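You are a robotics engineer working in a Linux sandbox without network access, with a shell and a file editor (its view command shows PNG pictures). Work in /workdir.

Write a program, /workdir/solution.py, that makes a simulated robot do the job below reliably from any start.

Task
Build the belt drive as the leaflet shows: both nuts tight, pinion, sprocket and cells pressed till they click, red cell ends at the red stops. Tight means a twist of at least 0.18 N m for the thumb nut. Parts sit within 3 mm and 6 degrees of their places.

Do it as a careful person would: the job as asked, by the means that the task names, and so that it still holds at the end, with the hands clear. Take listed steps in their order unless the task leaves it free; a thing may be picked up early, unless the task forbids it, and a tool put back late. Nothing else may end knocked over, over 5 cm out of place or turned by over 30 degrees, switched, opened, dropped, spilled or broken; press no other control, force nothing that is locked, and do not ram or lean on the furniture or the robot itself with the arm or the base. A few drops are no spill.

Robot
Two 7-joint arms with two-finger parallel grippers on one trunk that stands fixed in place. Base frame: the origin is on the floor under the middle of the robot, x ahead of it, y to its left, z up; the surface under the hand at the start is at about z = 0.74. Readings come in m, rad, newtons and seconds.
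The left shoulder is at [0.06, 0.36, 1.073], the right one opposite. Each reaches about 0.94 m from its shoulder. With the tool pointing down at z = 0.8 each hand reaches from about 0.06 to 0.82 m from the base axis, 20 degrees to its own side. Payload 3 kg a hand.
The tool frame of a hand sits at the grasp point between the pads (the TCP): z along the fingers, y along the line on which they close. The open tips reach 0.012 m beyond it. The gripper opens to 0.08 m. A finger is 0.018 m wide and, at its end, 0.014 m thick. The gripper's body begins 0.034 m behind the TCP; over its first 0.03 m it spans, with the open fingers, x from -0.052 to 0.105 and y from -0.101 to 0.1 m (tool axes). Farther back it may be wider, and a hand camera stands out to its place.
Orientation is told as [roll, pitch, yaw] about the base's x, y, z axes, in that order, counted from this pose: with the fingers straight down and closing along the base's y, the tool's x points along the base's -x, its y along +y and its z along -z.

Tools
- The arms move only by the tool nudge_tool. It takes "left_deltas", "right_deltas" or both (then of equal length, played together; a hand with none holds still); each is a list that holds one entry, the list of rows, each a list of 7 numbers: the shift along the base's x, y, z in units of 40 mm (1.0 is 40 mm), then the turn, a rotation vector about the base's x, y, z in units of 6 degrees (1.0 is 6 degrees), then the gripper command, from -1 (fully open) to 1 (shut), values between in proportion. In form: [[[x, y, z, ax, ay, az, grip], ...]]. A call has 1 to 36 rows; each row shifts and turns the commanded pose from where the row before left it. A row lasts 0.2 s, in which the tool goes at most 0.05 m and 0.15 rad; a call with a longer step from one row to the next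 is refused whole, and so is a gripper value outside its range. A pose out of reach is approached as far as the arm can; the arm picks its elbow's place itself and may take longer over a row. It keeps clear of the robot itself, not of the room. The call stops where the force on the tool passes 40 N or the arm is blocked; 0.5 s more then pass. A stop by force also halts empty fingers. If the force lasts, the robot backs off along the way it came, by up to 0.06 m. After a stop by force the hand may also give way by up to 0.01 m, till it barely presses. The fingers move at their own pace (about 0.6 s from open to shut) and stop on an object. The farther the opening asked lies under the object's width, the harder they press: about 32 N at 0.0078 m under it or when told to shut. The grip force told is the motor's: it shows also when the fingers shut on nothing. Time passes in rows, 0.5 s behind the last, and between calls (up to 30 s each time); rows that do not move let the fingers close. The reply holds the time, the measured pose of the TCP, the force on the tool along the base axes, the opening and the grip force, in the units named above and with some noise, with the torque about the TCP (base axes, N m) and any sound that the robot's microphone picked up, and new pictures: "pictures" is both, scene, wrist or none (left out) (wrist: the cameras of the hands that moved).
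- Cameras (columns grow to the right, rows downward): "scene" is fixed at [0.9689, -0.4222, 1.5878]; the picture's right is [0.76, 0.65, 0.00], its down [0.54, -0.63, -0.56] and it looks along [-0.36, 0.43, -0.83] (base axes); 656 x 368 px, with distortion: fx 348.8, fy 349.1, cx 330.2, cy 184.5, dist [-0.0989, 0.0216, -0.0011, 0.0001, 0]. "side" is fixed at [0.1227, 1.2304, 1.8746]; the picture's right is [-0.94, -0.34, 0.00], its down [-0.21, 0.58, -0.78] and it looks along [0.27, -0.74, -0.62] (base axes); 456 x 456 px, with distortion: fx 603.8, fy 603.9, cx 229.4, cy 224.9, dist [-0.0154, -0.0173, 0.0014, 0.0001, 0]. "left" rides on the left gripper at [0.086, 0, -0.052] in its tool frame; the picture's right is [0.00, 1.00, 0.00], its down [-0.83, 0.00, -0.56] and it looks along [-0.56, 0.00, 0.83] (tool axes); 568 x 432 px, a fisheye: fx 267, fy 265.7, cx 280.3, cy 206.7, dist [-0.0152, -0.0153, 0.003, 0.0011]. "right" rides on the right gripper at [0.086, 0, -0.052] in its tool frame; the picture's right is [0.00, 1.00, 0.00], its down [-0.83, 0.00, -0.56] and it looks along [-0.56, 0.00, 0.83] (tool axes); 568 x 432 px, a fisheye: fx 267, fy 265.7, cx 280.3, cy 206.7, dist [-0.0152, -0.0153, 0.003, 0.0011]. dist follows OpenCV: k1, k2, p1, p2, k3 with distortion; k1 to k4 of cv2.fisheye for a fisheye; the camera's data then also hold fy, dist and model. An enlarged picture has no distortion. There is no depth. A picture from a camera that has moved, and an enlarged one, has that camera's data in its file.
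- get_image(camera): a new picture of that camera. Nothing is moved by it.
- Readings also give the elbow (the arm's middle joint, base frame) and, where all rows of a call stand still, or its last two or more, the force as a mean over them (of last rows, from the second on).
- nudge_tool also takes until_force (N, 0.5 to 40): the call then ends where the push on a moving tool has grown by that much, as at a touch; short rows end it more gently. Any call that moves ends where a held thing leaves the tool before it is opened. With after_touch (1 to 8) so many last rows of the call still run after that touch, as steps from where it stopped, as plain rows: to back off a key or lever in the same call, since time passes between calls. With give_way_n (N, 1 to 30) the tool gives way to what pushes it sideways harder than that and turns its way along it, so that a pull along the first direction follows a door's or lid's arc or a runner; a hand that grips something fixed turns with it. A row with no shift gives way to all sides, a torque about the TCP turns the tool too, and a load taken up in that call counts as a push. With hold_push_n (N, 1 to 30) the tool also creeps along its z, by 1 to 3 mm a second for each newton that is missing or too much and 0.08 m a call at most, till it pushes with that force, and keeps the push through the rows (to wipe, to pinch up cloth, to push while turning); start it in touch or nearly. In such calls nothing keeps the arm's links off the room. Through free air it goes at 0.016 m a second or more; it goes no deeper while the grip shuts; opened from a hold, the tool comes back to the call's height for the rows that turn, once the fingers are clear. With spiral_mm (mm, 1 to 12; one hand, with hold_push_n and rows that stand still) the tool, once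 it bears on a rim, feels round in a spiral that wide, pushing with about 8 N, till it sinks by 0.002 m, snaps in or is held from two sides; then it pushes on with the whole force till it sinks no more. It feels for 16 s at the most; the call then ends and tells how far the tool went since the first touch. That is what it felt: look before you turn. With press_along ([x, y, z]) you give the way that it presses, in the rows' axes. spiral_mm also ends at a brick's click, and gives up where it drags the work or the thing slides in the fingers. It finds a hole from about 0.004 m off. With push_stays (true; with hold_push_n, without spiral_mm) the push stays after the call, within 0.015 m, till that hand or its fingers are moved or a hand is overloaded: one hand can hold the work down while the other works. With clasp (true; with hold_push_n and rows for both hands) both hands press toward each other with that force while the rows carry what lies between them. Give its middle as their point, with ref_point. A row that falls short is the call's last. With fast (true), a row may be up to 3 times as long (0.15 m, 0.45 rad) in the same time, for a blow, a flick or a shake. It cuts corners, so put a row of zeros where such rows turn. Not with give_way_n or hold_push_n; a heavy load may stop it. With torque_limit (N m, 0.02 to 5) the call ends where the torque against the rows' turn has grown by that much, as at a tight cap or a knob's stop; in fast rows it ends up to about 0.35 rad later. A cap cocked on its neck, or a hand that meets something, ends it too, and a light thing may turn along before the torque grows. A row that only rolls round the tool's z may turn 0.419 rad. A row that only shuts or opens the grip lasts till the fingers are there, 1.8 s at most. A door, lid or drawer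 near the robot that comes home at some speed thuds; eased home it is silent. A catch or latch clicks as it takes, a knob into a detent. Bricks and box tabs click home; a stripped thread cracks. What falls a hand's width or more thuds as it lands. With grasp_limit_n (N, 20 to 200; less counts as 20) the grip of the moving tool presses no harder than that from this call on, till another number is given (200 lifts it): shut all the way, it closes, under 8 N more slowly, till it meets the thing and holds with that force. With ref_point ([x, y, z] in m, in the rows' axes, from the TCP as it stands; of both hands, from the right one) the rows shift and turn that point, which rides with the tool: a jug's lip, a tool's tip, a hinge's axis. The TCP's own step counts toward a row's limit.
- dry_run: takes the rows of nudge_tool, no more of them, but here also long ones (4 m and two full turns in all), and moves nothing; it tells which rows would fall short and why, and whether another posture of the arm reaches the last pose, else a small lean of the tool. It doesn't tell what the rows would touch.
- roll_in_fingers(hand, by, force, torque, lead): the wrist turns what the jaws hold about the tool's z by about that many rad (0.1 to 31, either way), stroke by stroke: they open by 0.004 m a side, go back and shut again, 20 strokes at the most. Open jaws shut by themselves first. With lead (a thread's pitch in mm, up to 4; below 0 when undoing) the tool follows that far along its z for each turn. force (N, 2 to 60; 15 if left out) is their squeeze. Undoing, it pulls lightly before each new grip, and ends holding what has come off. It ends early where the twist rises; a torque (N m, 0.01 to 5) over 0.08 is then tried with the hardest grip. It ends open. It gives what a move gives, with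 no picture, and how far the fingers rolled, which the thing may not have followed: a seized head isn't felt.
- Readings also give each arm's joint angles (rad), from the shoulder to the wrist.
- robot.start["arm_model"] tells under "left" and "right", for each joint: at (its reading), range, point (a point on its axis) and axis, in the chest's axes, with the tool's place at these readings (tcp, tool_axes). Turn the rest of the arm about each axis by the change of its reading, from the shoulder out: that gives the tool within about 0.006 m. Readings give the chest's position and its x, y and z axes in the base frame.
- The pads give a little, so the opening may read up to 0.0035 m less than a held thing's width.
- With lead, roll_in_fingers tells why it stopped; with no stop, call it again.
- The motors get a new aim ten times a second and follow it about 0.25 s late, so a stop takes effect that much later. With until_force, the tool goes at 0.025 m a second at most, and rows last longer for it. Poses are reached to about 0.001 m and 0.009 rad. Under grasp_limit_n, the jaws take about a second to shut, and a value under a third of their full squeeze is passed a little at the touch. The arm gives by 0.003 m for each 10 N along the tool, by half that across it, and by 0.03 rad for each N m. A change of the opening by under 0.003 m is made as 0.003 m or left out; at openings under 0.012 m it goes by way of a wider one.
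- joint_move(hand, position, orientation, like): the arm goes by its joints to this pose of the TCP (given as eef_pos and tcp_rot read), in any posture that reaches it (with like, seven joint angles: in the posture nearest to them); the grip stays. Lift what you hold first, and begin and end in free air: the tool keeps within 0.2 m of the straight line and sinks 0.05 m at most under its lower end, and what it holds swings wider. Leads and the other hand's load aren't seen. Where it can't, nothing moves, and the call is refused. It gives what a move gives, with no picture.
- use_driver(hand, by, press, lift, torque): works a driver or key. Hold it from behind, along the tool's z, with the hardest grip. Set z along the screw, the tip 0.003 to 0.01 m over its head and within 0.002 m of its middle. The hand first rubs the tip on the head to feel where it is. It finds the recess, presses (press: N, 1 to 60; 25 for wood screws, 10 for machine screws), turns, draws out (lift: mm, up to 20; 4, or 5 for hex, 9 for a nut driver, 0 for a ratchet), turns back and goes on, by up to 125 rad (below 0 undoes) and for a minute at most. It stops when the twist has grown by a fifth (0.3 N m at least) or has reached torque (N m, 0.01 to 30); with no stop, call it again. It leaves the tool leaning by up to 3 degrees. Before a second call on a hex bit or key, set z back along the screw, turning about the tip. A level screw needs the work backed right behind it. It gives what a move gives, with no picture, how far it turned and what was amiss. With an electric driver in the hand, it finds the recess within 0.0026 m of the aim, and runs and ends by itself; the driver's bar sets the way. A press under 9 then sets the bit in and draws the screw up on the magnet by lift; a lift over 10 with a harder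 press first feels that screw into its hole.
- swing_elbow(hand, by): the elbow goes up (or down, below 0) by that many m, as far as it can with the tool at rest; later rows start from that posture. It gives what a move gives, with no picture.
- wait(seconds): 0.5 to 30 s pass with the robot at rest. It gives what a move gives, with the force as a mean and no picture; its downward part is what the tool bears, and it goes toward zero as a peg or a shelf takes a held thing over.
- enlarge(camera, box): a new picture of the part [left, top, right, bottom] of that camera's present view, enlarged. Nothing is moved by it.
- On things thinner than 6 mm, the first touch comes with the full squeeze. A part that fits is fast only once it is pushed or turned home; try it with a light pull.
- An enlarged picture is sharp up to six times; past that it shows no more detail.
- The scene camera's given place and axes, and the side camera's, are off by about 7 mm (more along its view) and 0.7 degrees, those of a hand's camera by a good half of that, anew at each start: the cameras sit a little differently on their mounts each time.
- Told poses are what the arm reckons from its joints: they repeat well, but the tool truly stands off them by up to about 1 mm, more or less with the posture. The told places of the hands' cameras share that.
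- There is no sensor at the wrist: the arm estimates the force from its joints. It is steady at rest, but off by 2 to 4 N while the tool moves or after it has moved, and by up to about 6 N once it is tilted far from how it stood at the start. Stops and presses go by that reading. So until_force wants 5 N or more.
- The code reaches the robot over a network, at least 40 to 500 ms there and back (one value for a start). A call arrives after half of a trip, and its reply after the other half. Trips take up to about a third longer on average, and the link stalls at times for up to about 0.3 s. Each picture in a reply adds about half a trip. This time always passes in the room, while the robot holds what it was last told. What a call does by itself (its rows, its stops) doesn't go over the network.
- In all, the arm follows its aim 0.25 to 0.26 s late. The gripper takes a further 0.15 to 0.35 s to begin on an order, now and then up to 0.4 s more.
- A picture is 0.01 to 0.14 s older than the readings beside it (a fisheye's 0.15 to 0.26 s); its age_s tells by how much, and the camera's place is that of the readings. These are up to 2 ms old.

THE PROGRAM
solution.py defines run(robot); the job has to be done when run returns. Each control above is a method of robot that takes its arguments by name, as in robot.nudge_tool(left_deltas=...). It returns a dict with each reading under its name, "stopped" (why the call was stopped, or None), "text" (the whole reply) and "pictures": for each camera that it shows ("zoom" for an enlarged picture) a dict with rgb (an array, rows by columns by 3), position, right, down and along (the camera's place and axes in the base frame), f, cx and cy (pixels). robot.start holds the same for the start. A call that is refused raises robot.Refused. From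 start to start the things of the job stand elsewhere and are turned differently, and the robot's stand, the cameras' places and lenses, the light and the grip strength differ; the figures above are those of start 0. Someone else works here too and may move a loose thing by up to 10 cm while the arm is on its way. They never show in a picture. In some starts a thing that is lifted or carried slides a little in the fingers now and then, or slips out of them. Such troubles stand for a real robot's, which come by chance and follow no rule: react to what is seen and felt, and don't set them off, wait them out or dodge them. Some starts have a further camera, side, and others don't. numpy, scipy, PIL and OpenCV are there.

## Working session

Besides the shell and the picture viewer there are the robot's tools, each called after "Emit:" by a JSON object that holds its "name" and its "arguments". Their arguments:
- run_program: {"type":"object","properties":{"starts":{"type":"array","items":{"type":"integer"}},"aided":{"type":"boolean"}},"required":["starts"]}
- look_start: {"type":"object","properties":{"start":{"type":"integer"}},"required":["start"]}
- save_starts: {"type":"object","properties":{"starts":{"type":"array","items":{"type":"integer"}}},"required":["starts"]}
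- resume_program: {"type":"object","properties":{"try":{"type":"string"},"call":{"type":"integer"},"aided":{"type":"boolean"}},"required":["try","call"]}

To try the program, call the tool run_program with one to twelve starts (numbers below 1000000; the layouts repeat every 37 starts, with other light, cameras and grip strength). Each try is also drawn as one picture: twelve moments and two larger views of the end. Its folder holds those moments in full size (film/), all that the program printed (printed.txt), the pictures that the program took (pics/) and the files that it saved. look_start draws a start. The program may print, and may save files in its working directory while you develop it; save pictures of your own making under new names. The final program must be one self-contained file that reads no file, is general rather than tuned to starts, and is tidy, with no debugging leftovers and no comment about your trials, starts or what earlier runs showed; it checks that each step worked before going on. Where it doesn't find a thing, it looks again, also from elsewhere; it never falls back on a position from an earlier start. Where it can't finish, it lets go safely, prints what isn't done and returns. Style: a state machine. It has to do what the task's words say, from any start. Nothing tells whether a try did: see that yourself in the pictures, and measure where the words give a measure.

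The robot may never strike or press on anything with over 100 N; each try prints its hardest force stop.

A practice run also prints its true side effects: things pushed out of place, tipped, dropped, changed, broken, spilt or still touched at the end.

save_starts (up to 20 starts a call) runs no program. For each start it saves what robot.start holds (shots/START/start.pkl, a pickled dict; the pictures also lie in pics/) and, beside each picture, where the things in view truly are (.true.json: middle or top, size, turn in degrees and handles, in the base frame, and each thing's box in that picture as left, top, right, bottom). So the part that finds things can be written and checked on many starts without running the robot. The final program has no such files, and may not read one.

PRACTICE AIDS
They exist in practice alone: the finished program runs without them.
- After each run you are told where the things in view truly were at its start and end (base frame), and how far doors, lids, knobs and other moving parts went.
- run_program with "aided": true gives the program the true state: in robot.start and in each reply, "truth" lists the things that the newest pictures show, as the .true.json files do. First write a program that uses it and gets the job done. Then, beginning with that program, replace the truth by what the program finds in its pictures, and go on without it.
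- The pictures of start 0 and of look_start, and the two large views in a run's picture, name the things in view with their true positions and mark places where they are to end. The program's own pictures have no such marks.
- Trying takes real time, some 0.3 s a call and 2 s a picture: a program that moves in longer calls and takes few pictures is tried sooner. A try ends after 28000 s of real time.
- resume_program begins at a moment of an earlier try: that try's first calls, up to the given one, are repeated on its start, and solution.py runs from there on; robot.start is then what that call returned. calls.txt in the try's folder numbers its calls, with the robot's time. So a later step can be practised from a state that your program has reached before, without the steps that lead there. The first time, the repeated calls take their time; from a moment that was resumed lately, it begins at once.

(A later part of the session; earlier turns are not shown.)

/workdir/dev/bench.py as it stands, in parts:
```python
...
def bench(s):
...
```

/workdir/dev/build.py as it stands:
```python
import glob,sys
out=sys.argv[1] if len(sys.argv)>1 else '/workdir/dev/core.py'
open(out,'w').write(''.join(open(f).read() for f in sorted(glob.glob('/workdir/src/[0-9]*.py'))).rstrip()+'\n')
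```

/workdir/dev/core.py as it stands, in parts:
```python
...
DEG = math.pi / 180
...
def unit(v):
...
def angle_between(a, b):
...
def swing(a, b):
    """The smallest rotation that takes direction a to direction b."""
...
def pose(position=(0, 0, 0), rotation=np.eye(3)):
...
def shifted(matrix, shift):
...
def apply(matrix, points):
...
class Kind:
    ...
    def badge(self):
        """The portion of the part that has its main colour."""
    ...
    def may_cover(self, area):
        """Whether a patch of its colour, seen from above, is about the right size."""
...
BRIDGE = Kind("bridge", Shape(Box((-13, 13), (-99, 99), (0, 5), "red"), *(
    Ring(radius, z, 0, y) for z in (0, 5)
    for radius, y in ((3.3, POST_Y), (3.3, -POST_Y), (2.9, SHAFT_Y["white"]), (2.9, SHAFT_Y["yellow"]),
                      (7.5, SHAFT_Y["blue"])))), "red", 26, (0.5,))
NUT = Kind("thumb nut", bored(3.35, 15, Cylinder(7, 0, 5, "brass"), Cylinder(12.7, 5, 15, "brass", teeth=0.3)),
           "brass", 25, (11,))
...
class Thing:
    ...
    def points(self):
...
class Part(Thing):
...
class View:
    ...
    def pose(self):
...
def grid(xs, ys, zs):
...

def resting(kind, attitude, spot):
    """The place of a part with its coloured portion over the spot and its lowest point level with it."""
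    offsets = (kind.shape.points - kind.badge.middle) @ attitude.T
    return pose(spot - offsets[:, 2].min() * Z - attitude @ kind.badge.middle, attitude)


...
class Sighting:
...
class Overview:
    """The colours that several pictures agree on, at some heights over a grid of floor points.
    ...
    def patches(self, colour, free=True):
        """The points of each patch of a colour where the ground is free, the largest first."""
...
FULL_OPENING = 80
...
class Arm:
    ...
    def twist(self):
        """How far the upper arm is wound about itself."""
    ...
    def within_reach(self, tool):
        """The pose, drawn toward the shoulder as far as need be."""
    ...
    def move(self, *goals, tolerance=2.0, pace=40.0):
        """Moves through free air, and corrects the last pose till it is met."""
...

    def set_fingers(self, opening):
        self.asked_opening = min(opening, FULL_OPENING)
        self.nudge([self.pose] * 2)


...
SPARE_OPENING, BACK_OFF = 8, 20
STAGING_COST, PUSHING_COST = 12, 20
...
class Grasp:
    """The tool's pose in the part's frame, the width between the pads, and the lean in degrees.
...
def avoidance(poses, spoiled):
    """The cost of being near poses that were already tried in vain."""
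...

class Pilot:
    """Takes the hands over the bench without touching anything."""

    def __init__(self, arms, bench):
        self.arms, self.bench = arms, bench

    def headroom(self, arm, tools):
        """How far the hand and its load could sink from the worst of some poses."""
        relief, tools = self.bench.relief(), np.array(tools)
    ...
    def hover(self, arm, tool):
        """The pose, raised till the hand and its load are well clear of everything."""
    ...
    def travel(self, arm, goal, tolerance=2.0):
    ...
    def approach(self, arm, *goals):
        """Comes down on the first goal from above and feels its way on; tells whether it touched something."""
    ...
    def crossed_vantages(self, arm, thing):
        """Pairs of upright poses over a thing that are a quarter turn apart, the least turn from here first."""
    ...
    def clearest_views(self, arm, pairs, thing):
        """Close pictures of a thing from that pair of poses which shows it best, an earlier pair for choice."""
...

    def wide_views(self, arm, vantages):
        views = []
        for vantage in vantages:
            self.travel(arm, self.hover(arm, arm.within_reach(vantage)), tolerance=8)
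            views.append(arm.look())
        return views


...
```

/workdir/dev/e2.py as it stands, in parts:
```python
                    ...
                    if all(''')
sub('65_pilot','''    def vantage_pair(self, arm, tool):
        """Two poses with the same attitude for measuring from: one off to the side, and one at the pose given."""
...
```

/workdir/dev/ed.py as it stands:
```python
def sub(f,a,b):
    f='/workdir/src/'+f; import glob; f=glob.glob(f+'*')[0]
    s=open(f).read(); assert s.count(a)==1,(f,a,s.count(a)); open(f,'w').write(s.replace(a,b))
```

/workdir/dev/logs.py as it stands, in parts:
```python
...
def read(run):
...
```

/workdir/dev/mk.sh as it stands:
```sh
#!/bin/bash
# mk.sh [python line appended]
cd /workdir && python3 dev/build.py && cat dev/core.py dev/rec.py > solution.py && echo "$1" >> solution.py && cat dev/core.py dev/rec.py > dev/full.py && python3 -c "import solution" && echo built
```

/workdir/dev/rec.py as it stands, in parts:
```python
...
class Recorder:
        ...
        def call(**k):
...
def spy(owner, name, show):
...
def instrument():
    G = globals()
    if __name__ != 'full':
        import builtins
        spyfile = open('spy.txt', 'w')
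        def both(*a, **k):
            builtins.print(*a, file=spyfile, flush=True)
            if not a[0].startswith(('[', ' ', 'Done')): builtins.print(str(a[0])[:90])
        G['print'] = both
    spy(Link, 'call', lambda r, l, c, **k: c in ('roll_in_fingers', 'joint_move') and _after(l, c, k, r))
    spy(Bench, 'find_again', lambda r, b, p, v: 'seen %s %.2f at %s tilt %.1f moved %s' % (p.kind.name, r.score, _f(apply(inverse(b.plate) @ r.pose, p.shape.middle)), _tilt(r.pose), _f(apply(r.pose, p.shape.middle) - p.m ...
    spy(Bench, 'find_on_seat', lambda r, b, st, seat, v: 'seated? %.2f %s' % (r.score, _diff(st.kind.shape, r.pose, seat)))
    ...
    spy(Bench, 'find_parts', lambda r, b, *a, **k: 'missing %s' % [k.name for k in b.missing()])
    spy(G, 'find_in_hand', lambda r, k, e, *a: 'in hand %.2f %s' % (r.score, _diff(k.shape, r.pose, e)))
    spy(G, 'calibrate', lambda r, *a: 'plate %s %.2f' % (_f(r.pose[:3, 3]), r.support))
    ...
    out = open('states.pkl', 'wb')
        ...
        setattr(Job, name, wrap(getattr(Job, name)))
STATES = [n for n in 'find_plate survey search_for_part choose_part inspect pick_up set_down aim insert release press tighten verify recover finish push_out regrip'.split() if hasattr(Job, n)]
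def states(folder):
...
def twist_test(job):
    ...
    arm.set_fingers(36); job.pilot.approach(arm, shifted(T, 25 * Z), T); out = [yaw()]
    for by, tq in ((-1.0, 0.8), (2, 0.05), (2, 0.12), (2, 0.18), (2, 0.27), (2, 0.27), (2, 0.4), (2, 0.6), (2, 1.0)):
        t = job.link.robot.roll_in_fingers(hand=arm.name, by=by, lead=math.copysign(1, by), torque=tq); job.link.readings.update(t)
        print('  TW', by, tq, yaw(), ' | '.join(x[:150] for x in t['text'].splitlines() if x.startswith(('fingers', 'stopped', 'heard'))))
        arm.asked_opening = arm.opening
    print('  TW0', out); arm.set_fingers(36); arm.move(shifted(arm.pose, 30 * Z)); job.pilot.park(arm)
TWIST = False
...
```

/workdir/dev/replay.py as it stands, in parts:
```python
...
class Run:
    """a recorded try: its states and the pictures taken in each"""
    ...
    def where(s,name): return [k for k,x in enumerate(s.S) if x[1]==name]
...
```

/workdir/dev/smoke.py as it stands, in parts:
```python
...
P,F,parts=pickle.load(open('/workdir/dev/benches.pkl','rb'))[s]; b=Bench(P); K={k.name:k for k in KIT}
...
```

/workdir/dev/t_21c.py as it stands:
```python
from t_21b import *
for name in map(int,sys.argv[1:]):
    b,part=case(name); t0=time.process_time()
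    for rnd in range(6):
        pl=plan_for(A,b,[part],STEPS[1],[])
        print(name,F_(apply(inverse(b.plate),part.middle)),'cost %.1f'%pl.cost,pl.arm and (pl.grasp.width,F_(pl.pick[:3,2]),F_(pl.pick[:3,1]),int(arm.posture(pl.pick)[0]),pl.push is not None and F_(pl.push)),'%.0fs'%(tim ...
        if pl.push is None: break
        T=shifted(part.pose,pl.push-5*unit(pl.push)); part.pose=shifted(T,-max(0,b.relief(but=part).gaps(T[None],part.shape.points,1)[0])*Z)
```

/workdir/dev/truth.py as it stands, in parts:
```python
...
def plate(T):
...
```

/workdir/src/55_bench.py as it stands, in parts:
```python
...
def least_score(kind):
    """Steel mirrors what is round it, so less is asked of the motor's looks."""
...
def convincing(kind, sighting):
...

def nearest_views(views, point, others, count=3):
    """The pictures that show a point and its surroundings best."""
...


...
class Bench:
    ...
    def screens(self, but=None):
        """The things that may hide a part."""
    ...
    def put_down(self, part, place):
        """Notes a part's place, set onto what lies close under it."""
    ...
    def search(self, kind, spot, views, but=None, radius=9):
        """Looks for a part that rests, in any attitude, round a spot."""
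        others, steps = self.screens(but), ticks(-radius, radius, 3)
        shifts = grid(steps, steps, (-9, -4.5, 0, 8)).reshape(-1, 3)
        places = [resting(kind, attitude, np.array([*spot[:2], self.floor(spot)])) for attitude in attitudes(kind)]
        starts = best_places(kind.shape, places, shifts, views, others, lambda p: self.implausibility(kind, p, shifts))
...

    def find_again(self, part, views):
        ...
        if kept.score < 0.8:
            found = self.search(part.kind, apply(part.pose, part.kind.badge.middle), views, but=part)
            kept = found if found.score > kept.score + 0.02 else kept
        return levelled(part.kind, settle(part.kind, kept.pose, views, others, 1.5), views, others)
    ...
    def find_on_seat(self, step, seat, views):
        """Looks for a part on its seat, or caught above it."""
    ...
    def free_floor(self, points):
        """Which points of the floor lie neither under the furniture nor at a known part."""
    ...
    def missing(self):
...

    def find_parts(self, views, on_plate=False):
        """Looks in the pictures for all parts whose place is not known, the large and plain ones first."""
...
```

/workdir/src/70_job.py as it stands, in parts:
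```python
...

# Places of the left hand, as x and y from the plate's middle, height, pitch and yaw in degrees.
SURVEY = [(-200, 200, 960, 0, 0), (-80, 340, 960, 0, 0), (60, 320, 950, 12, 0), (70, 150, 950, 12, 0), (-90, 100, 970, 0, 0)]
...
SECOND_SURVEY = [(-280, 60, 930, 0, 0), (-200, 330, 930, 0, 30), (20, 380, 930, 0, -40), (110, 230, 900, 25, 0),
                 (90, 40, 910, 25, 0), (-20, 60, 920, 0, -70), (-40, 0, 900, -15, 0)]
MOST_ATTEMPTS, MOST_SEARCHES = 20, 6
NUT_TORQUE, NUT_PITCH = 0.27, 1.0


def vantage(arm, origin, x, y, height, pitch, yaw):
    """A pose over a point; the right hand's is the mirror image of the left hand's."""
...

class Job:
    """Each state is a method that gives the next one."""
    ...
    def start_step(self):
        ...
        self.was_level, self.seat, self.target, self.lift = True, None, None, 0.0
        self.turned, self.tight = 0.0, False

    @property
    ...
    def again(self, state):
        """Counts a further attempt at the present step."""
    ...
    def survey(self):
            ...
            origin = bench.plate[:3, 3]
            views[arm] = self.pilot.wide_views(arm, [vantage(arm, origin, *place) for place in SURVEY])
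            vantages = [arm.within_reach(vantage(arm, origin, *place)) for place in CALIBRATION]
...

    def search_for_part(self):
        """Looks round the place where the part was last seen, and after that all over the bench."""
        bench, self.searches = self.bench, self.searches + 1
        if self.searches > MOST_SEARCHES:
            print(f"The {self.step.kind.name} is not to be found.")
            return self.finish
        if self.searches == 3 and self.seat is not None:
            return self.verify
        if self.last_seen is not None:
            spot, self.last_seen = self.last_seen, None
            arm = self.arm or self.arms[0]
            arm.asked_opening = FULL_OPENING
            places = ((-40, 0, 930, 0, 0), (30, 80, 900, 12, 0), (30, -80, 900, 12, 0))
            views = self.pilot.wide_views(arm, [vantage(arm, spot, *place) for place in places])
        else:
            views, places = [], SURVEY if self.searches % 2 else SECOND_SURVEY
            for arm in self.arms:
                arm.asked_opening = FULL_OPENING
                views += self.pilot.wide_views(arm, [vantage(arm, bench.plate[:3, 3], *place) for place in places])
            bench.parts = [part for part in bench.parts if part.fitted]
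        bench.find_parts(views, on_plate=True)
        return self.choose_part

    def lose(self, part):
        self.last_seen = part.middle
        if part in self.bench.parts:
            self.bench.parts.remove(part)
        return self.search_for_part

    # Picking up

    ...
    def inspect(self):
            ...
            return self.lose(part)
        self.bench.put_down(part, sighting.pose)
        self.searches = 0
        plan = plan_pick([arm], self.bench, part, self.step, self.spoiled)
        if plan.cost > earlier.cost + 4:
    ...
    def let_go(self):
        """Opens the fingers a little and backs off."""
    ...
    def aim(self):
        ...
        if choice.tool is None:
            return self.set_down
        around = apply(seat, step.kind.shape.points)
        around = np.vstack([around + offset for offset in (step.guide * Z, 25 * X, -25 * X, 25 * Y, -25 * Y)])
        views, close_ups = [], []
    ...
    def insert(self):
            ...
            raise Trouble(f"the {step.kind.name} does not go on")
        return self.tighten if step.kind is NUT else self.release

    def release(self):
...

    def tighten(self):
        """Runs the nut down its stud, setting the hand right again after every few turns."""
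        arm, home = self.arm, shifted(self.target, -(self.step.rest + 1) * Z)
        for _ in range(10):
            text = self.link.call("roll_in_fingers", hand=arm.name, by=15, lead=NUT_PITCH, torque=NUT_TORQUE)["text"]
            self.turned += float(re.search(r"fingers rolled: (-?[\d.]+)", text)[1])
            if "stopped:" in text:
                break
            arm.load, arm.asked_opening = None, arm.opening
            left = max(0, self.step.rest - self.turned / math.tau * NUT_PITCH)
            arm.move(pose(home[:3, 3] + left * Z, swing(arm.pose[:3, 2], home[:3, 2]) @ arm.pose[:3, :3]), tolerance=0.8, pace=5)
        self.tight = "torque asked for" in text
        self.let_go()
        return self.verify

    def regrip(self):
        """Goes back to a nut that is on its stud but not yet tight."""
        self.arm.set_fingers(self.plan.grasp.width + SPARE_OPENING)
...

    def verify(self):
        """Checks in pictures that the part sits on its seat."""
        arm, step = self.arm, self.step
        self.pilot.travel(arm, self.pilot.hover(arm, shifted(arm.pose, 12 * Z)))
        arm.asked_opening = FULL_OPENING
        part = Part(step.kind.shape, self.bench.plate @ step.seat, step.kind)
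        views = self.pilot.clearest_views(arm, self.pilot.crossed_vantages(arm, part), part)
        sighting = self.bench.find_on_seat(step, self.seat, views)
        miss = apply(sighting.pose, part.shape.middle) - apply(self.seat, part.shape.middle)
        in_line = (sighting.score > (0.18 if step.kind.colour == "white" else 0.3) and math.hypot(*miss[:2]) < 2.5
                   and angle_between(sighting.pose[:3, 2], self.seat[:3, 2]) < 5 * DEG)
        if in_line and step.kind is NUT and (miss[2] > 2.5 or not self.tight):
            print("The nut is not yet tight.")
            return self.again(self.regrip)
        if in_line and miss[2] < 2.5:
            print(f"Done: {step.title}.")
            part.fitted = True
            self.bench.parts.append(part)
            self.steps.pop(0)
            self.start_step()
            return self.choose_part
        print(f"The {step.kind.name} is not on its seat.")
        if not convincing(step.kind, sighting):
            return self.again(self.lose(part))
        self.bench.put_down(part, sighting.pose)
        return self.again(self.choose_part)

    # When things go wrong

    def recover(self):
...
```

```bash
cd /workdir/dev; python3 - <<'E'
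from ed import sub
sub('55_bench','''    def learn_colour(''','''    def open_side(self, point):
        """The level direction from a point that leads toward the plate and away from the nearest furniture."""
        way = unit((self.plate[:3, 3] - point) * (1, 1, 0))
        if self.furniture:
            offsets = (point - np.vstack([thing.points for thing in self.furniture])) * (1, 1, 0)
            way += unit(offsets[np.linalg.norm(offsets, axis=1).argmin()])
        return unit(way)

    def learn_colour(''')
sub('60_plan','''unit(bench.plate[:3, 3] - middle) @ way
        if inward < -0.65 or''','''bench.open_side(middle) @ way
        if inward < -0.5 or''')
sub('60_plan','''+ 3 * (distance < 10) - inward * distance / 30 + avoidance(frame, spoiled)
''','''+ 3 * (distance < 10) + avoidance(frame, spoiled)
            cost += (0.35 - inward) * distance / 20
''')
sub('60_plan','''            cost += min(after, 36) / 3 if inward > 0.3 or after < PUSHING_COST + 10 * inward else math.inf
''','''            cost += min(after, 36) / 3 + (20 if inward < 0.35 and after > PUSHING_COST + 10 * inward else 0)
''')
sub('60_plan','or at least toward the plate.','or at least toward the open.')
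E
./mk.sh;  (python3 t_21c.py 21 2100 2102 2103 > /tmp/a.txt; python3 t_push.py 9 12 >> /tmp/a.txt) &  (python3 t_21c.py 24 9 2104 2105 > /tmp/b.txt;  python3 t_push.py 5 27 16 >> /tmp/b.txt); wait; cat /tmp/a.txt /tmp/b.txt
```

```text
built
21 (227.4,-340.7,-14.1) cost 47.4 (80, '(0.7,-0.1,-0.7)', '(-0.7,-0.2,-0.7)', 710, '(-8.9,6.5,0.0)') 9s
21 (222.6,-337.1,-14.1) cost 39.8 (80, '(0.5,-0.4,-0.7)', '(-0.8,0.0,-0.6)', 710, '(-6.1,39.5,0.0)') 22s
21 (217.3,-302.5,-14.1) cost 26.4 (np.float64(50.0), '(0.4,-0.5,-0.8)', '(-0.8,-0.6,0.0)', 708, False) 42s
2100 (228.4,-339.0,-14.1) cost 47.4 (80, '(0.7,-0.1,-0.7)', '(-0.7,-0.2,-0.7)', 710, '(-9.2,6.0,0.0)') 10s
2100 (223.4,-335.7,-14.1) cost 33.7 (80, '(0.5,-0.4,-0.8)', '(-0.8,0.1,-0.6)', 709, '(-13.6,63.6,0.0)') 22s
2100 (210.8,-277.0,-14.1) cost 12.6 (14, '(0.3,0.4,-0.9)', '(0.8,-0.5,-0.0)', 699, False) 23s
2102 (183.0,-324.2,-14.1) cost 42.3 (80, '(0.5,-0.3,-0.8)', '(-0.9,-0.3,-0.4)', 700, '(-5.1,9.8,0.0)') 10s
2102 (180.2,-318.9,-14.1) cost 27.9 (80, '(0.5,-0.4,-0.8)', '(-0.8,-0.0,-0.5)', 665, '(19.5,62.0,0.0)') 20s
2102 (198.2,-261.7,-14.1) cost 8.1 (14, '(0.1,0.5,-0.9)', '(1.0,-0.3,0.0)', 705, False) 21s
2103 (180.9,-322.5,-14.1) cost 58.7 (80, '(-0.0,-0.4,-0.9)', '(-1.0,-0.0,0.1)', 680, '(20.0,0.0,0.0)') 8s
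2103 (195.9,-322.5,-14.1) cost 30.0 (80, '(0.5,-0.4,-0.7)', '(-0.8,0.1,-0.6)', 678, '(-0.1,65.0,0.0)') 28s
2103 (195.9,-262.5,-14.1) cost 7.8 (14, '(0.1,0.5,-0.9)', '(1.0,-0.3,-0.0)', 704, False) 29s
 9 cell        (150,-327,-5) axis (1.0,-0.3,0.0) cost 24.0 r lean 0 skew 0 z(-0.2,-0.3,-0.9) y(-1.0,0.0,0.2) st 664 PUSH80(0.1,65.0,0.0) 24s
 9 cell        (150,-267,-5) axis (1.0,-0.3,0.0) cost 5.9 r lean 110 skew -20 z(0.3,-0.2,-0.9) y(-0.6,-0.8,-0.0) st 625  1s
12 cell        (177,-271,-14) axis (-0.1,-1.0,-0.0) cost 50.9 r lean 0 skew 0 z(0.5,-0.0,-0.8) y(-0.1,-1.0,0.0) st 646 PUSH80(1.7,19.9,0.0) 4s
12 cell        (179,-256,-14) axis (-0.1,-1.0,-0.0) cost 21.3 r lean inf skew 0 z(0.3,-0.0,-1.0) y(0.1,1.0,0.0) st 680  0s
24 (206.5,-331.1,-14.1) cost 36.3 (80, '(0.5,-0.4,-0.8)', '(-0.9,-0.0,-0.5)', 697, '(-4.2,10.2,0.0)') 20s
24 (204.2,-325.6,-14.1) cost 16.0 (14, '(0.1,-0.5,-0.9)', '(-1.0,-0.3,0.0)', 703, False) 20s
9 (184.1,-266.8,-14.1) cost 29.7 (80, '(0.1,0.1,-1.0)', '(0.0,1.0,0.1)', 677, '(0.1,65.0,0.0)') 10s
9 (184.1,-206.8,-14.1) cost 21.5 (np.float64(50.0), '(0.1,0.0,-1.0)', '(-0.1,1.0,0.0)', 683, False) 11s
2104 (176.4,-319.0,-14.1) cost 34.3 (80, '(0.5,-0.5,-0.8)', '(-0.9,-0.1,-0.5)', 675, '(31.5,24.6,0.0)') 16s
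2104 (204.0,-297.4,-14.1) cost 17.0 (14, '(0.3,-0.4,-0.9)', '(-0.8,-0.7,0.0)', 701, False) 17s
2105 (188.2,-298.2,-14.1) cost 27.5 (80, '(-0.1,0.1,-1.0)', '(1.0,0.1,-0.1)', 677, '(19.9,1.5,0.0)') 21s
2105 (203.1,-297.1,-14.1) cost 7.5 (14, '(0.1,0.0,-1.0)', '(1.0,0.1,0.1)', 711, False) 22s
 5 thumb nut   (175,216,-9) axis (0.8,-0.1,0.6) cost 29.5 l lean -60 skew 0 z(0.0,-0.2,-1.0) y(0.3,0.9,-0.2) st 691  6s
 5 thumb nut   (175,104,-9) axis (0.8,-0.2,0.6) cost 32.1 l lean -60 skew 0 z(0.1,-0.0,-1.0) y(0.2,1.0,0.0) st 700  3s
27 cell        (186,-293,-14) axis (-0.0,-1.0,-0.0) cost 27.3 r lean 0 skew 0 z(-0.1,-0.3,-1.0) y(-1.0,0.0,0.1) st 684 PUSH80(20.0,-0.4,0.0) 17s
27 cell        (201,-294,-14) axis (-0.0,-1.0,-0.0) cost 6.3 r lean -90 skew 0 z(0.1,-0.0,-1.0) y(1.0,-0.0,0.1) st 702  0s
16 yellow bush (184,-33,-15) axis (-1.0,0.2,0.0) cost 27.5 l lean 0 skew 0 z(0.5,-0.1,-0.8) y(-0.2,-1.0,0.0) st 706 PUSH0(9.8,64.3,0.0) 30s
16 yellow bush (193,27,-15) axis (-1.0,0.2,0.0) cost 9.8 l lean -60 skew 0 z(0.5,-0.1,-0.9) y(-0.2,-1.0,0.0) st 678  1s
```

```bash
cd /workdir/dev; python3 - <<'E'
s=open('rec.py').read()
s=s.replace("((-1.0, 0.8), (2, 0.05), (2, 0.12), (2, 0.18), (2, 0.27), (2, 0.27), (2, 0.4), (2, 0.6), (2, 1.0))","((2, 0.18), (2, 0.22), (2, 0.27), (2, 0.35), (2, 0.45), (2, 0.6), (2, 0.8), (2, 1.2), (2, 2.0))").replace("lead=math.copysign(1, by), torque=tq)","lead=math.copysign(1, by), torque=tq, force=60)").replace("print('  TW'","print('TW'").replace("print('  TW0'","print('TW0'").replace("str(a[0])[:90]","' '.join(map(str, a))[:220]")
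open('rec.py','w').write(s)
E
./mk.sh "NSTEPS=[10,11]; TWIST=True"
```

```text
built
```

Emit:
{"name": "run_program", "arguments": {"starts": [8,149], "aided": true}}

```text
start 8: the program ran to its end; ended at 710 s after 184 calls; force stops 0; side effects: none; picture: runs/025_start8/film.png
truly, at the start (base frame, m): can motor middle [0.56, -0.093, 0.771], turned -125.0 degrees; white bush middle [0.729, 0.32, 0.762], turned -24.0 degrees; white gear middle [0.697, -0.31, 0.757], turned -72.0 degrees; yellow bush middle [0.841, -0.085, 0.757], turned 45.0 degrees; yellow gear middle [0.824, -0.232, 0.757], turned -54.0 degrees; blue bush middle [0.748, 0.114, 0.77], turned -38.0 degrees; blue gear middle [0.539, -0.187, 0.766], turned 33.0 degrees; gear bridge middle [0.78, -0.007, 0.761], turned -90.0 degrees; motor pinion middle [0.595, 0.218, 0.762], turned -90.0 degrees; thumb nut middle [0.817, 0.18, 0.756], turned -84.0 degrees; thumb nut middle [0.687, 0.222, 0.756], turned -10.0 degrees; chain sprocket middle [0.575, -0.315, 0.756], turned 78.0 degrees; cell middle [0.724, -0.172, 0.756], turned 53.0 degrees; cell middle [0.808, -0.333, 0.756], turned -74.0 degrees; drive plate middle [0.658, -0.007, 0.792], turned -90.0 degrees; belt drive work board middle [0.68, -0.007, 0.751], turned -90.0 degrees
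truly, at the end (base frame, m): can motor middle [0.56, -0.093, 0.771], turned -126.0 degrees; white bush middle [0.729, 0.32, 0.762], turned -25.0 degrees; white gear middle [0.697, -0.31, 0.757], turned -72.0 degrees; yellow bush middle [0.841, -0.085, 0.757], turned 45.0 degrees; yellow gear middle [0.824, -0.232, 0.757], turned -54.0 degrees; blue bush middle [0.748, 0.114, 0.77], turned -38.0 degrees; blue gear middle [0.539, -0.187, 0.766], turned 33.0 degrees; gear bridge middle [0.686, -0.006, 0.819], turned -90.0 degrees; motor pinion middle [0.595, 0.218, 0.762], turned -90.0 degrees; thumb nut middle [0.817, 0.18, 0.756], turned -84.0 degrees; thumb nut middle [0.685, 0.082, 0.829], turned -40.0 degrees; chain sprocket middle [0.575, -0.315, 0.756], turned 78.0 degrees; cell middle [0.724, -0.171, 0.756], turned 53.0 degrees; cell middle [0.808, -0.333, 0.756], turned -74.0 degrees; blue t-shirt middle [0.782, -0.487, 0.775], its own corners (two of the hem, then the upper outer ends) [[0.705, -0.494, 0.745], [0.777, -0.485, 0.745], [0.833, -0.588, 0.745], [0.728, -0.412, 0.745]], the middle of its top edge [0.868, -0.511, 0.749], 20% lying open; laundry basket middle [0.78, -0.5, 0.78], turned -90.0 degrees
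TW 2 0.18 [-35.0] fingers rolled: 0.017 | stopped: the twist at the wrist rose to the torque asked for
TW 2 0.22 [-36.0] fingers rolled: 0.314 | stopped: the twist at the wrist rose to the torque asked for
TW 2 0.27 [-36.0] fingers rolled: 2.007
TW 2 0.35 [-38.0] fingers rolled: 2.007
TW 2 0.45 [-38.0] fingers rolled: 2.007
TW 2 0.6 [-38.0] fingers rolled: 2.007
TW 2 0.8 [-39.0] fingers rolled: 2.007
TW 2 1.2 [-39.0] fingers rolled: 2.007
TW 2 2.0 [-40.0] fingers rolled: 2.007
TW0 [[-35.0]]

start 149: the program ran to its end; ended at 583 s after 226 calls; force stops 0; side effects: none; picture: runs/025_start149/film.png
truly, at the start (base frame, m): can motor middle [0.446, 0.143, 0.762], turned 44.0 degrees; white bush middle [0.69, 0.374, 0.762], turned -77.0 degrees; white gear middle [0.697, -0.25, 0.757], turned 52.0 degrees; yellow bush middle [0.842, 0.122, 0.757], turned -149.0 degrees; yellow gear middle [0.651, -0.11, 0.757], turned 47.0 degrees; blue bush middle [0.806, 0.27, 0.77], turned 100.0 degrees; blue gear middle [0.559, -0.123, 0.77], turned -117.0 degrees; gear bridge middle [0.78, 0.043, 0.761], turned -90.0 degrees; motor pinion middle [0.595, 0.268, 0.762], turned -90.0 degrees; thumb nut middle [0.838, 0.212, 0.747], turned 156.0 degrees; thumb nut middle [0.708, 0.264, 0.756], turned -76.0 degrees; chain sprocket middle [0.579, -0.265, 0.756], turned 81.0 degrees; cell middle [0.862, -0.145, 0.747], turned -83.0 degrees; cell middle [0.791, -0.294, 0.756], turned 154.0 degrees; drive plate middle [0.658, 0.043, 0.792], turned -90.0 degrees; belt drive work board middle [0.68, 0.043, 0.751], turned -90.0 degrees
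truly, at the end (base frame, m): can motor middle [0.446, 0.143, 0.762], turned 44.0 degrees; white bush middle [0.69, 0.374, 0.762], turned -77.0 degrees; white gear middle [0.697, -0.25, 0.757], turned 52.0 degrees; yellow bush middle [0.842, 0.122, 0.757], turned -149.0 degrees; yellow gear middle [0.651, -0.11, 0.757], turned 47.0 degrees; blue bush middle [0.806, 0.27, 0.77], turned 100.0 degrees; blue gear middle [0.559, -0.123, 0.77], turned -117.0 degrees; gear bridge middle [0.684, 0.044, 0.819], turned -90.0 degrees; motor pinion middle [0.595, 0.268, 0.762], turned -90.0 degrees; thumb nut middle [0.838, 0.212, 0.747], turned 156.0 degrees; thumb nut middle [0.708, 0.264, 0.756], turned -76.0 degrees; chain sprocket middle [0.579, -0.265, 0.756], turned 81.0 degrees; cell middle [0.862, -0.145, 0.747], turned -83.0 degrees; cell middle [0.791, -0.294, 0.756], turned 154.0 degrees; blue t-shirt middle [0.783, -0.437, 0.775], its own corners (two of the hem, then the upper outer ends) [[0.705, -0.444, 0.745], [0.777, -0.434, 0.745], [0.834, -0.538, 0.745], [0.729, -0.361, 0.745]], the middle of its top edge [0.868, -0.461, 0.749], 20% lying open; laundry basket middle [0.78, -0.45, 0.78], turned -90.0 degrees
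Trouble in 'aim': the left arm was stopped: stopped in row 4 (left hand): the held thing left the tool; the commanded pose is now the measured one.
The bridge is not to be found.
Not done: put the bridge on.
Not done: tighten the first nut.
```

```bash
cd /workdir/dev; cat > t_slips.py <<'E'
from logs import *
import glob,numpy as np
for d in sorted(glob.glob('/workdir/runs/0[12]*_*')):
    try: L=read(d.split('/')[-1])
    except Exception as e: continue
    rolls=[]
    for i,(n,k,r,*_) in enumerate(L):
        t=r.get('text','')
        if 'left the tool' in t:
            h='left' if 'left_deltas' in k else 'right'
            j=max(j for j in range(i) if L[j][0]=='nudge_tool' and h+'_deltas' in L[j][1] and L[j][1][h+'_deltas'][0][-1][6]<.99)
            print(d.split('/')[-1],i,'SLIP t+%.0f'%(r['time_s']-L[j+1][2]['time_s']),'w %.0f'%(1e3*L[j+1][2][h+'_width']),np.round(np.array(L[j+1][2][h+'_eef_pos'])*1e3),np.round(np.array(r[h+'_eef_pos'])*1e3),[x for x in t.splitlines() if x.startswith('heard')])
        if n=='roll_in_fingers' and k['by']>5: rolls.append(' '.join(x.split(':',1)[1][-22:] for x in t.splitlines() if x.startswith(('fingers rolled','stopped:'))))
    if rolls: print(d.split('/')[-1],'   ',' |'.join(rolls))
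E
python3 t_slips.py | cut -c1-250; grep -h "TW\|roll" ../runs/023_start181/spy.txt | cut -c1-150
```

```text
018_start0      19.897 | 15.708 | 7.505 o the torque asked for
018_start19 436 SLIP t+3 w 13 [538. -99. 772.] [542. -95. 863.] []
018_start19 532 SLIP t+4 w 24 [801. 295. 764.] [780. 271. 855.] []
018_start19 592 SLIP t+2 w 24 [794. 281. 766.] [795. 280. 778.] []
018_start19      19.199 | 15.708 | 15.708 | 15.708 | 15.708 | 15.708 | 15.708 | 5.812 o the torque asked for
018_start2 65 SLIP t+10 w 13 [ 716. -272.  766.] [562. -36. 825.] []
018_start2 654 SLIP t+81 w 24 [822. 190. 765.] [599. 138. 858.] ['heard: thud']
018_start2      17.628 | 15.708 | 5.707 o the torque asked for
019_start5      14.992 | 14.992 | 9.006 o the torque asked for | 14.992 | 2.653 o the torque asked for | 14.992 | 10.821 | 8.639 o the torque asked for | 14.992 | 14.992 | 8.465 o the torque asked for
019_start8      14.992 | 14.992 | 14.992 | 4.677 o the torque asked for | 14.992 | 14.992 | 8.098 o the torque asked for
019_start9      14.992 | 14.992 | 14.992 | 7.627 o the torque asked for | 14.992 | 14.992 | 10.681 o the torque asked for
022_start117      14.992 | 14.992 | 8.203 o the torque asked for
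022_start121      14.992 | 14.992 | 7.732 o the torque asked for
022_start136      14.992 | 14.992 | 11.746 o the torque asked for
023_start149      14.992 | 14.992 | 7.365 o the torque asked for | 14.992 | 14.992 | 9.303 o the torque asked for
023_start160      14.992 | 14.992 | 8.762 o the torque asked for | 14.992 | 14.992 | 14.992 | 4.573 o the torque asked for
023_start164 552 SLIP t+49 w 24 [795. 236. 768.] [583. 202. 870.] []
023_start164      1.571 e grip shut on nothing
023_start170 597 SLIP t+5 w 19 [ 555. -287.  769.] [ 675. -103.  882.] ['heard: thud']
023_start170      14.992 | 14.992 | 14.992 | 4.136 o the torque asked for | 14.992 | 14.992 | 13.212 o the torque asked for
023_start175      14.992 | 14.992 | 9.704 | 0.035 o the torque asked for | 14.992 | 14.992 | 7.714 o the torque asked for
023_start177 64 SLIP t+6 w 13 [ 858. -110.  766.] [ 528. -129.  818.] []
023_start179 216 SLIP t+4 w 11 [739. 314. 775.] [696. 201. 866.] []
023_start179      14.992 | 14.992 | 10.053 o the torque asked for | 14.992 | 14.992 | 11.537 o the torque asked for
023_start181      14.992 | 14.992 | 14.172 o the torque asked for | 14.992 | 14.992 | 9.966 lip, at about 0.25 N m | 14.992 | 7.645 | 3.229 o the torque asked for
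025_start149 80 SLIP t+11 w 25 [781.  92. 767.] [684.  92. 857.] []
025_start8      14.992 | 14.992 | 14.992 | 13.177 o the torque asked for
      roll (684.2,131.6,844.4) fingers rolled: 14.992 [('(684.0,131.0,833.0)', 128.0, 0)]
      roll (684.0,131.6,839.9) fingers rolled: 14.992 [('(684.0,131.0,831.0)', -15.0, 0)]
      roll (683.7,131.5,839.5) fingers rolled: 14.172 rose to the torque asked for [('(684.0,131.0,829.0)', -111.0, 0)]
      roll (684.2,-44.6,843.9) fingers rolled: 14.992 [('(684.0,131.0,829.0)', -111.0, 0), ('(684.0,-45.0,833.0)', -43.0, 0)]
      roll (683.7,-44.9,840.1) fingers rolled: 14.992 [('(684.0,131.0,829.0)', -111.0, 0), ('(684.0,-45.0,831.0)', 178.0, 0)]
      roll (683.7,-44.9,837.7) fingers rolled: 9.966 okes slip, at about 0.25 N m [('(684.0,131.0,829.0)', -111.0, 0), ('(683.0,-45.0,829.0)', 83.0, 0
      roll (683.2,-45.1,845.0) fingers rolled: 14.992 [('(684.0,131.0,829.0)', -111.0, 0), ('(683.0,-45.0,829.0)', 77.0, 0)]
      roll (682.8,-45.1,838.8) fingers rolled: 7.645 [('(685.0,131.0,829.0)', -112.0, 0), ('(683.0,-45.0,829.0)', 72.0, 0)]
      roll (683.6,-45.6,839.6) fingers rolled: 3.229 rose to the torque asked for [('(685.0,130.0,829.0)', -112.0, 0), ('(683.0,-46.0,829.0)', 72.0, 0
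  TW -1.0 0.8 [-111.0] fingers rolled: -0.995
  TW 2 0.05 [-110.0] fingers rolled: 0.017 | stopped: the twist at the wrist rose to the torque asked for
  TW 2 0.12 [-110.0] fingers rolled: 0.035 | stopped: the twist at the wrist rose to the torque asked for
  TW 2 0.18 [-110.0] fingers rolled: 0.017 | stopped: the twist at the wrist rose to the torque asked for
  TW 2 0.27 [-111.0] fingers rolled: 2.007
  TW 2 0.27 [-112.0] fingers rolled: 2.007
  TW 2 0.4 [-112.0] fingers rolled: 2.007
  TW 2 0.6 [-112.0] fingers rolled: 2.007
  TW 2 1.0 [-113.0] fingers rolled: 2.007
  TW0 [[-112.0]]
```

```bash
cd /workdir/dev; python3 - <<'E'
from ed import sub
f='/workdir/src/55_bench.py'; s=open(f).read()
i=s.index('    def find_parts(')
s=s[:i]+'''    def best_sighting(self, kind, patches, views, level=0.0):
        """The best sighting of a part among patches of its colour, at some level above the floor."""
        best = Sighting(None, 0.0)
        for patch in patches[:12]:
            if best.score < 0.78 and kind.may_cover(len(patch) * Overview.SPACING ** 2):
                spot = np.array([*patch.mean(0)[:2], self.floor(patch.mean(0)) + level])
                radius = np.clip(np.ptp(patch, axis=0).max() / 2 - kind.badge.reach + 6, 9, 18)
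                sighting = self.search(kind, spot, nearest_views(views, spot, self.screens()), radius=radius)
                middle = apply(sighting.pose, kind.shape.middle)
                sighting.score -= 0.15 * (not level and not self.free_floor(apply(sighting.pose, kind.badge.middle[None])).all())
                if any(part.kind is kind and np.linalg.norm(middle - part.middle) < 15 for part in self.refuted):
                    sighting.score = min(sighting.score, least_score(kind) + 0.01)
                if all(np.linalg.norm(middle - part.middle) > 9 for part in self.parts):
                    best = max(best, sighting, key=lambda found: found.score)
        return best

    def find_parts(self, views, on_plate=False):
        """Looks in the pictures for all parts whose place is not known, the large and plain ones first."""
        steps = np.arange(-480, 480, Overview.SPACING)
        floor = apply(self.plate, grid(steps[abs(steps) < 340], steps, [0]))
        floor[..., 2] = self.floor(floor)
        overview = Overview(views, floor, (5, 13, 24, 31), self.screens())
        allowed = on_plate | (overview.floor[..., 2] < self.plate[2, 3] - 1)
        for kind in self.missing():
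            best = self.best_sighting(kind, overview.patches(kind.colour, allowed & self.free_floor(overview.floor)), views)
            if convincing(kind, best):
                self.put_down(Part(kind.shape, best.pose, kind), best.pose)

    def find_on_top(self, kind, views):
        """Looks for a part that has fallen onto the drive."""
        sightings, steps = [], np.arange(-124, 125, Overview.SPACING)
        for level in (1, 15, 30, 45, 60):
            overview = Overview(views, apply(self.plate, grid(steps, steps, [level])), (5, 13), self.screens())
            sightings.append(self.best_sighting(kind, overview.patches(kind.colour), views, level))
        best = max(sightings, key=lambda found: found.score)
        if convincing(kind, best):
            self.put_down(Part(kind.shape, best.pose, kind), best.pose)


'''
open(f,'w').write(s)
sub('55_bench','''"""Looks for a part that rests, in any attitude, round a spot."""''','''"""Looks for a part that rests, in any attitude, on or round a spot."""''')
sub('55_bench','resting(kind, attitude, np.array([*spot[:2], self.floor(spot)]))','resting(kind, attitude, spot)')
sub('55_bench','''            found = self.search(part.kind, apply(part.pose, part.kind.badge.middle), views, but=part)
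''','''            spot = apply(part.pose, part.kind.badge.middle)
            spot[2] = max(self.floor(spot), part.points[:, 2].min() - 4)
            found = self.search(part.kind, spot, views, but=part)
''')
f='/workdir/src/70_job.py'; s=open(f).read()
i=s.index('    def search_for_part('); j=s.index('    def lose(')
s=s[:i]+'''    def search_for_part(self):
        """Takes the next of the ways to look for a missing part."""
        ways = [self.look_near_by, self.look_on_seat, *[self.look_all_over, self.look_on_top] * 2, self.look_all_over]
        self.searches += 1
        if self.searches > len(ways):
            print(f"The {self.step.kind.name} is not to be found.")
            return self.finish
        return ways[self.searches - 1]

    def look_near_by(self):
        if self.last_seen is not None:
            self.bench.find_parts(self.pilot.views_round(self.arm, self.last_seen, NEAR_BY), on_plate=True)
        return self.choose_part

    def look_on_seat(self):
        return self.search_for_part if self.seat is None else self.verify

    def look_all_over(self):
        bench, places = self.bench, SURVEY if self.searches == 5 else SECOND_SURVEY
        views = [view for arm in self.arms for view in self.pilot.views_round(arm, bench.plate[:3, 3], places)]
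        bench.parts = [part for part in bench.parts if part.fitted]
        bench.find_parts(views, on_plate=True)
        return self.choose_part

    def look_on_top(self):
        views = [view for arm in self.arms for view in self.pilot.views_round(arm, self.bench.plate[:3, 3], OVER_THE_DRIVE)]
        self.bench.find_on_top(self.step.kind, views)
        return self.choose_part

'''+s[j:]
i=s.index('def vantage('); j=s.index('class Job:'); van=s[i:j]; s=s[:i]+s[j:]
open(f,'w').write(s)
sub('65_pilot','class Pilot:',van+'class Pilot:')
sub('65_pilot','''    def wide_views(self, arm, vantages):
        views = []
        for vantage in vantages:
            self.travel(arm, self.hover(arm, arm.within_reach(vantage)), tolerance=8)
''','''    def views_round(self, arm, origin, places):
        """Wide pictures from some places round a point, with the fingers open."""
        arm.asked_opening, views = FULL_OPENING, []
        for place in places:
            self.travel(arm, self.hover(arm, arm.within_reach(vantage(arm, origin, *place))), tolerance=8)
''')
sub('70_job','self.pilot.wide_views(arm, [vantage(arm, origin, *place) for place in SURVEY])','self.pilot.views_round(arm, origin, SURVEY)')
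sub('70_job','''MOST_ATTEMPTS, MOST_SEARCHES = 20, 6
NUT_TORQUE, NUT_PITCH = 0.27, 1.0
''','''NEAR_BY = [(-40, 0, 930, 0, 0), (30, 80, 900, 12, 0), (30, -80, 900, 12, 0)]
OVER_THE_DRIVE = [(-30, 70, 920, 0, 0), (40, 40, 920, 15, 0), (20, 30, 920, 0, -70)]
MOST_ATTEMPTS = 20
NUT_PITCH, TIGHT_TWIST = 1.0, 0.19
''')
sub('70_job',"# Places of the left hand, as x and y from the plate's middle,","# Places of the left hand, as x and y from what it looks at,")
sub('70_job','''        self.turned, self.tight = 0.0, False
''','''        self.inserted, self.turned, self.tight, self.second_tries = False, 0.0, False, 0
''')
sub('70_job','''            return self.set_down
        around = apply''','''            return self.set_down
        self.seat, self.target = seat, choice.tool
        around = apply''')
sub('70_job','''        return self.tighten if step.kind is NUT else self.release
''','''        self.inserted = True
        return self.tighten if step.kind is NUT else self.release
''')
sub('70_job','''        self.bench.put_down(part, sighting.pose)
        self.searches = 0
''','''        self.bench.put_down(part, sighting.pose)
        self.searches, self.inserted = 0, False
''')
s=open(f).read()
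i=s.index('    def tighten('); j=s.index('    def regrip(')
s=s[:i]+'''    def tighten(self):
        """Runs the nut down its stud, turns it on as hard as the pads can, and tries its twist."""
        arm, home = self.arm, shifted(self.target, -(self.step.rest + 1) * Z)
        for _ in range(4):
            turned, stop = arm.roll(15, NUT_PITCH, torque=0.27)
            self.turned += turned
            left = max(0, self.step.rest - self.turned / math.tau * NUT_PITCH)
            arm.move(pose(home[:3, 3] + left * Z, swing(arm.pose[:3, 2], home[:3, 2]) @ arm.pose[:3, :3]), tolerance=0.8, pace=5)
            if stop:
                break
        if "nothing" not in stop:
            arm.roll(2, NUT_PITCH, torque=0.4, force=60)
            self.tight = "torque asked for" in arm.roll(1, NUT_PITCH, torque=TIGHT_TWIST, force=60)[1]
        self.let_go()
        return self.verify

'''+s[j:]
i=s.index('    def verify('); j=s.index('    # When things go wrong')
s=s[:i]+'''    def verify(self):
        """Checks in pictures that the part sits on its seat."""
        arm, step = self.arm, self.step
        self.pilot.travel(arm, self.pilot.hover(arm, shifted(arm.pose, 12 * Z)))
        arm.asked_opening = FULL_OPENING
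        part = Part(step.kind.shape, self.bench.plate @ step.seat, step.kind)
        views = self.pilot.clearest_views(arm, self.pilot.crossed_vantages(arm, part), part)
        sighting = self.bench.find_on_seat(step, self.seat, views)
        miss = apply(sighting.pose, part.shape.middle) - apply(self.seat, part.shape.middle)
        seen = confirming(step.kind, sighting) if self.inserted else convincing(step.kind, sighting)
        in_line = seen and math.hypot(*miss[:2]) < 2.5 and angle_between(sighting.pose[:3, 2], self.seat[:3, 2]) < 5 * DEG
        loose = not self.tight if step.kind is NUT else step.clicks and not self.clicked
        if in_line and (loose and self.second_tries < 3 or step.kind is NUT and miss[2] > 2.5):
            self.second_tries += 1
            return self.again(self.regrip if step.kind is NUT else self.press)
        if in_line and miss[2] < 2.5:
            print(f"{'Done, but not felt to be fast' if loose else 'Done'}: {step.title}.")
            part.fitted = True
            self.bench.parts.append(part)
            self.steps.pop(0)
            self.start_step()
            return self.choose_part
        print(f"The {step.kind.name} is not on its seat.")
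        if not convincing(step.kind, sighting):
            return self.again(self.lose(part))
        self.bench.put_down(part, sighting.pose)
        return self.again(self.choose_part)

'''+s[j:]
open(f,'w').write(s)
sub('55_bench','''def nearest_views(''','''def confirming(kind, sighting):
    """Less is asked of a part that was just put there, and least of a white one on the white plate."""
    return sighting.score > (0.18 if kind.colour == "white" else 0.3)


def nearest_views(''')
sub('50_arm','''    def set_fingers(''','''    def roll(self, angle, pitch, **options):
        """Screws down what is between the fingers, and leaves them open; gives the angle and why it stopped, if it did."""
        text = self.link.call("roll_in_fingers", hand=self.name, by=angle, lead=pitch, **options)["text"]
        self.load, self.asked_opening = None, self.opening
        stop = re.search(r"^stopped: (.*)", text, re.MULTILINE)
        return float(re.search(r"fingers rolled: (-?[\\d.]+)", text)[1]), stop[1] if stop else ""

    def set_fingers(''')
s=open('rec.py').read()
s=s.replace("push_out regrip'","push_out regrip look_near_by look_all_over look_on_top'").replace("((2, 0.18), (2, 0.22), (2, 0.27), (2, 0.35), (2, 0.45), (2, 0.6), (2, 0.8), (2, 1.2), (2, 2.0))","((2, 0.18), (2, 0.4))")
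s=s.replace("    spy(G, 'find_in_hand'","    spy(Bench, 'find_on_top', lambda r, b, *a, **k: 'on top: missing %s' % [k.name for k in b.missing()])\n    spy(G, 'find_in_hand'")
open('rec.py','w').write(s)
E
./mk.sh; sed -i 's/text="fingers rolled: 40\\nstopped: torque asked for"/text="fingers rolled: 40\\nstopped: torque asked for"/' smoke.py; python3 smoke.py 3 | tail -22
cat > t_top.py <<'E'
from replay import *
R=Run('025_start149'); ks=R.where('search_for_part'); print([R.S[k][0] for k in ks])
for k in ks[:2]:
    job,views=R.views(k); b=job.bench; t0=time.process_time(); n=len(b.parts); b.find_on_top(BRIDGE,views); print(len(views),[(p.kind.name,F_(p.middle),T_(p.pose)) for p in b.parts[n:]],time.process_time()-t0)
E
python3 t_top.py
```

```text
built
      roll (683.8,-94.5,828.0) fingers rolled: 40 stopped: torque asked for []
[476] verify t607
      seated? 0.90 (0.0,0.0,0.0) rot(0.0,0.0,0.0)
Done: tighten the second nut.
[483] choose_part t615
      plan right cost 1.2 lean -10 skew 0 tilt 10 st 441
[483] inspect t615
      seen sprocket 0.90 at (-101.3,-312.6,-4.5) tilt 0.0 moved (0.0,0.0,0.0)
      plan right cost 0.2 lean -10 skew 0 tilt 10 st 441
[490] pick_up t628
[495] aim t635
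      in hand 0.90 (0.0,0.0,0.0) rot(0.0,0.0,0.0)
      seat (0.0,0.0,0.0) rot(0.0,0.0,0.0)
[505] insert t643
[510] release t650
      push 20 {} z 847.2 clicks 4 
[513] verify t655
      seated? 0.90 (0.0,0.0,0.0) rot(0.0,0.0,0.0)
Done: press the sprocket on.
[520] choose_part t663
[520] finish t663
669.2000000000002 521 20.087930866
[82, 88, 118, 140, 171, 193, 224]
3 [('bridge', '(683.3,43.4,819.8)', 1.8950284968602225)] 11.97747562
14 [('bridge', '(683.2,43.4,819.6)', 0.7379208855499321)] 10.524167705
```

```bash
cd /workdir/dev; python3 - <<'E'
from ed import sub
sub('60_plan','''    grasp: Grasp = None
''','''    grasp: Grasp = Grasp(None, 0, 0)
''')
sub('70_job','self.arm.set_fingers(self.plan.grasp.width + SPARE_OPENING)\n        if self.pilot.approach(self.arm, shifted(self.target, 20 * Z)','self.arm.set_fingers(NUT.width + SPARE_OPENING)\n        if self.pilot.approach(self.arm, shifted(self.target, 20 * Z)')
E
./mk.sh "TWIST=True"; python3 smoke.py 9 | tail -2
```

```text
built
[581] finish t781
784.3999999999999 582 54.080482844
```

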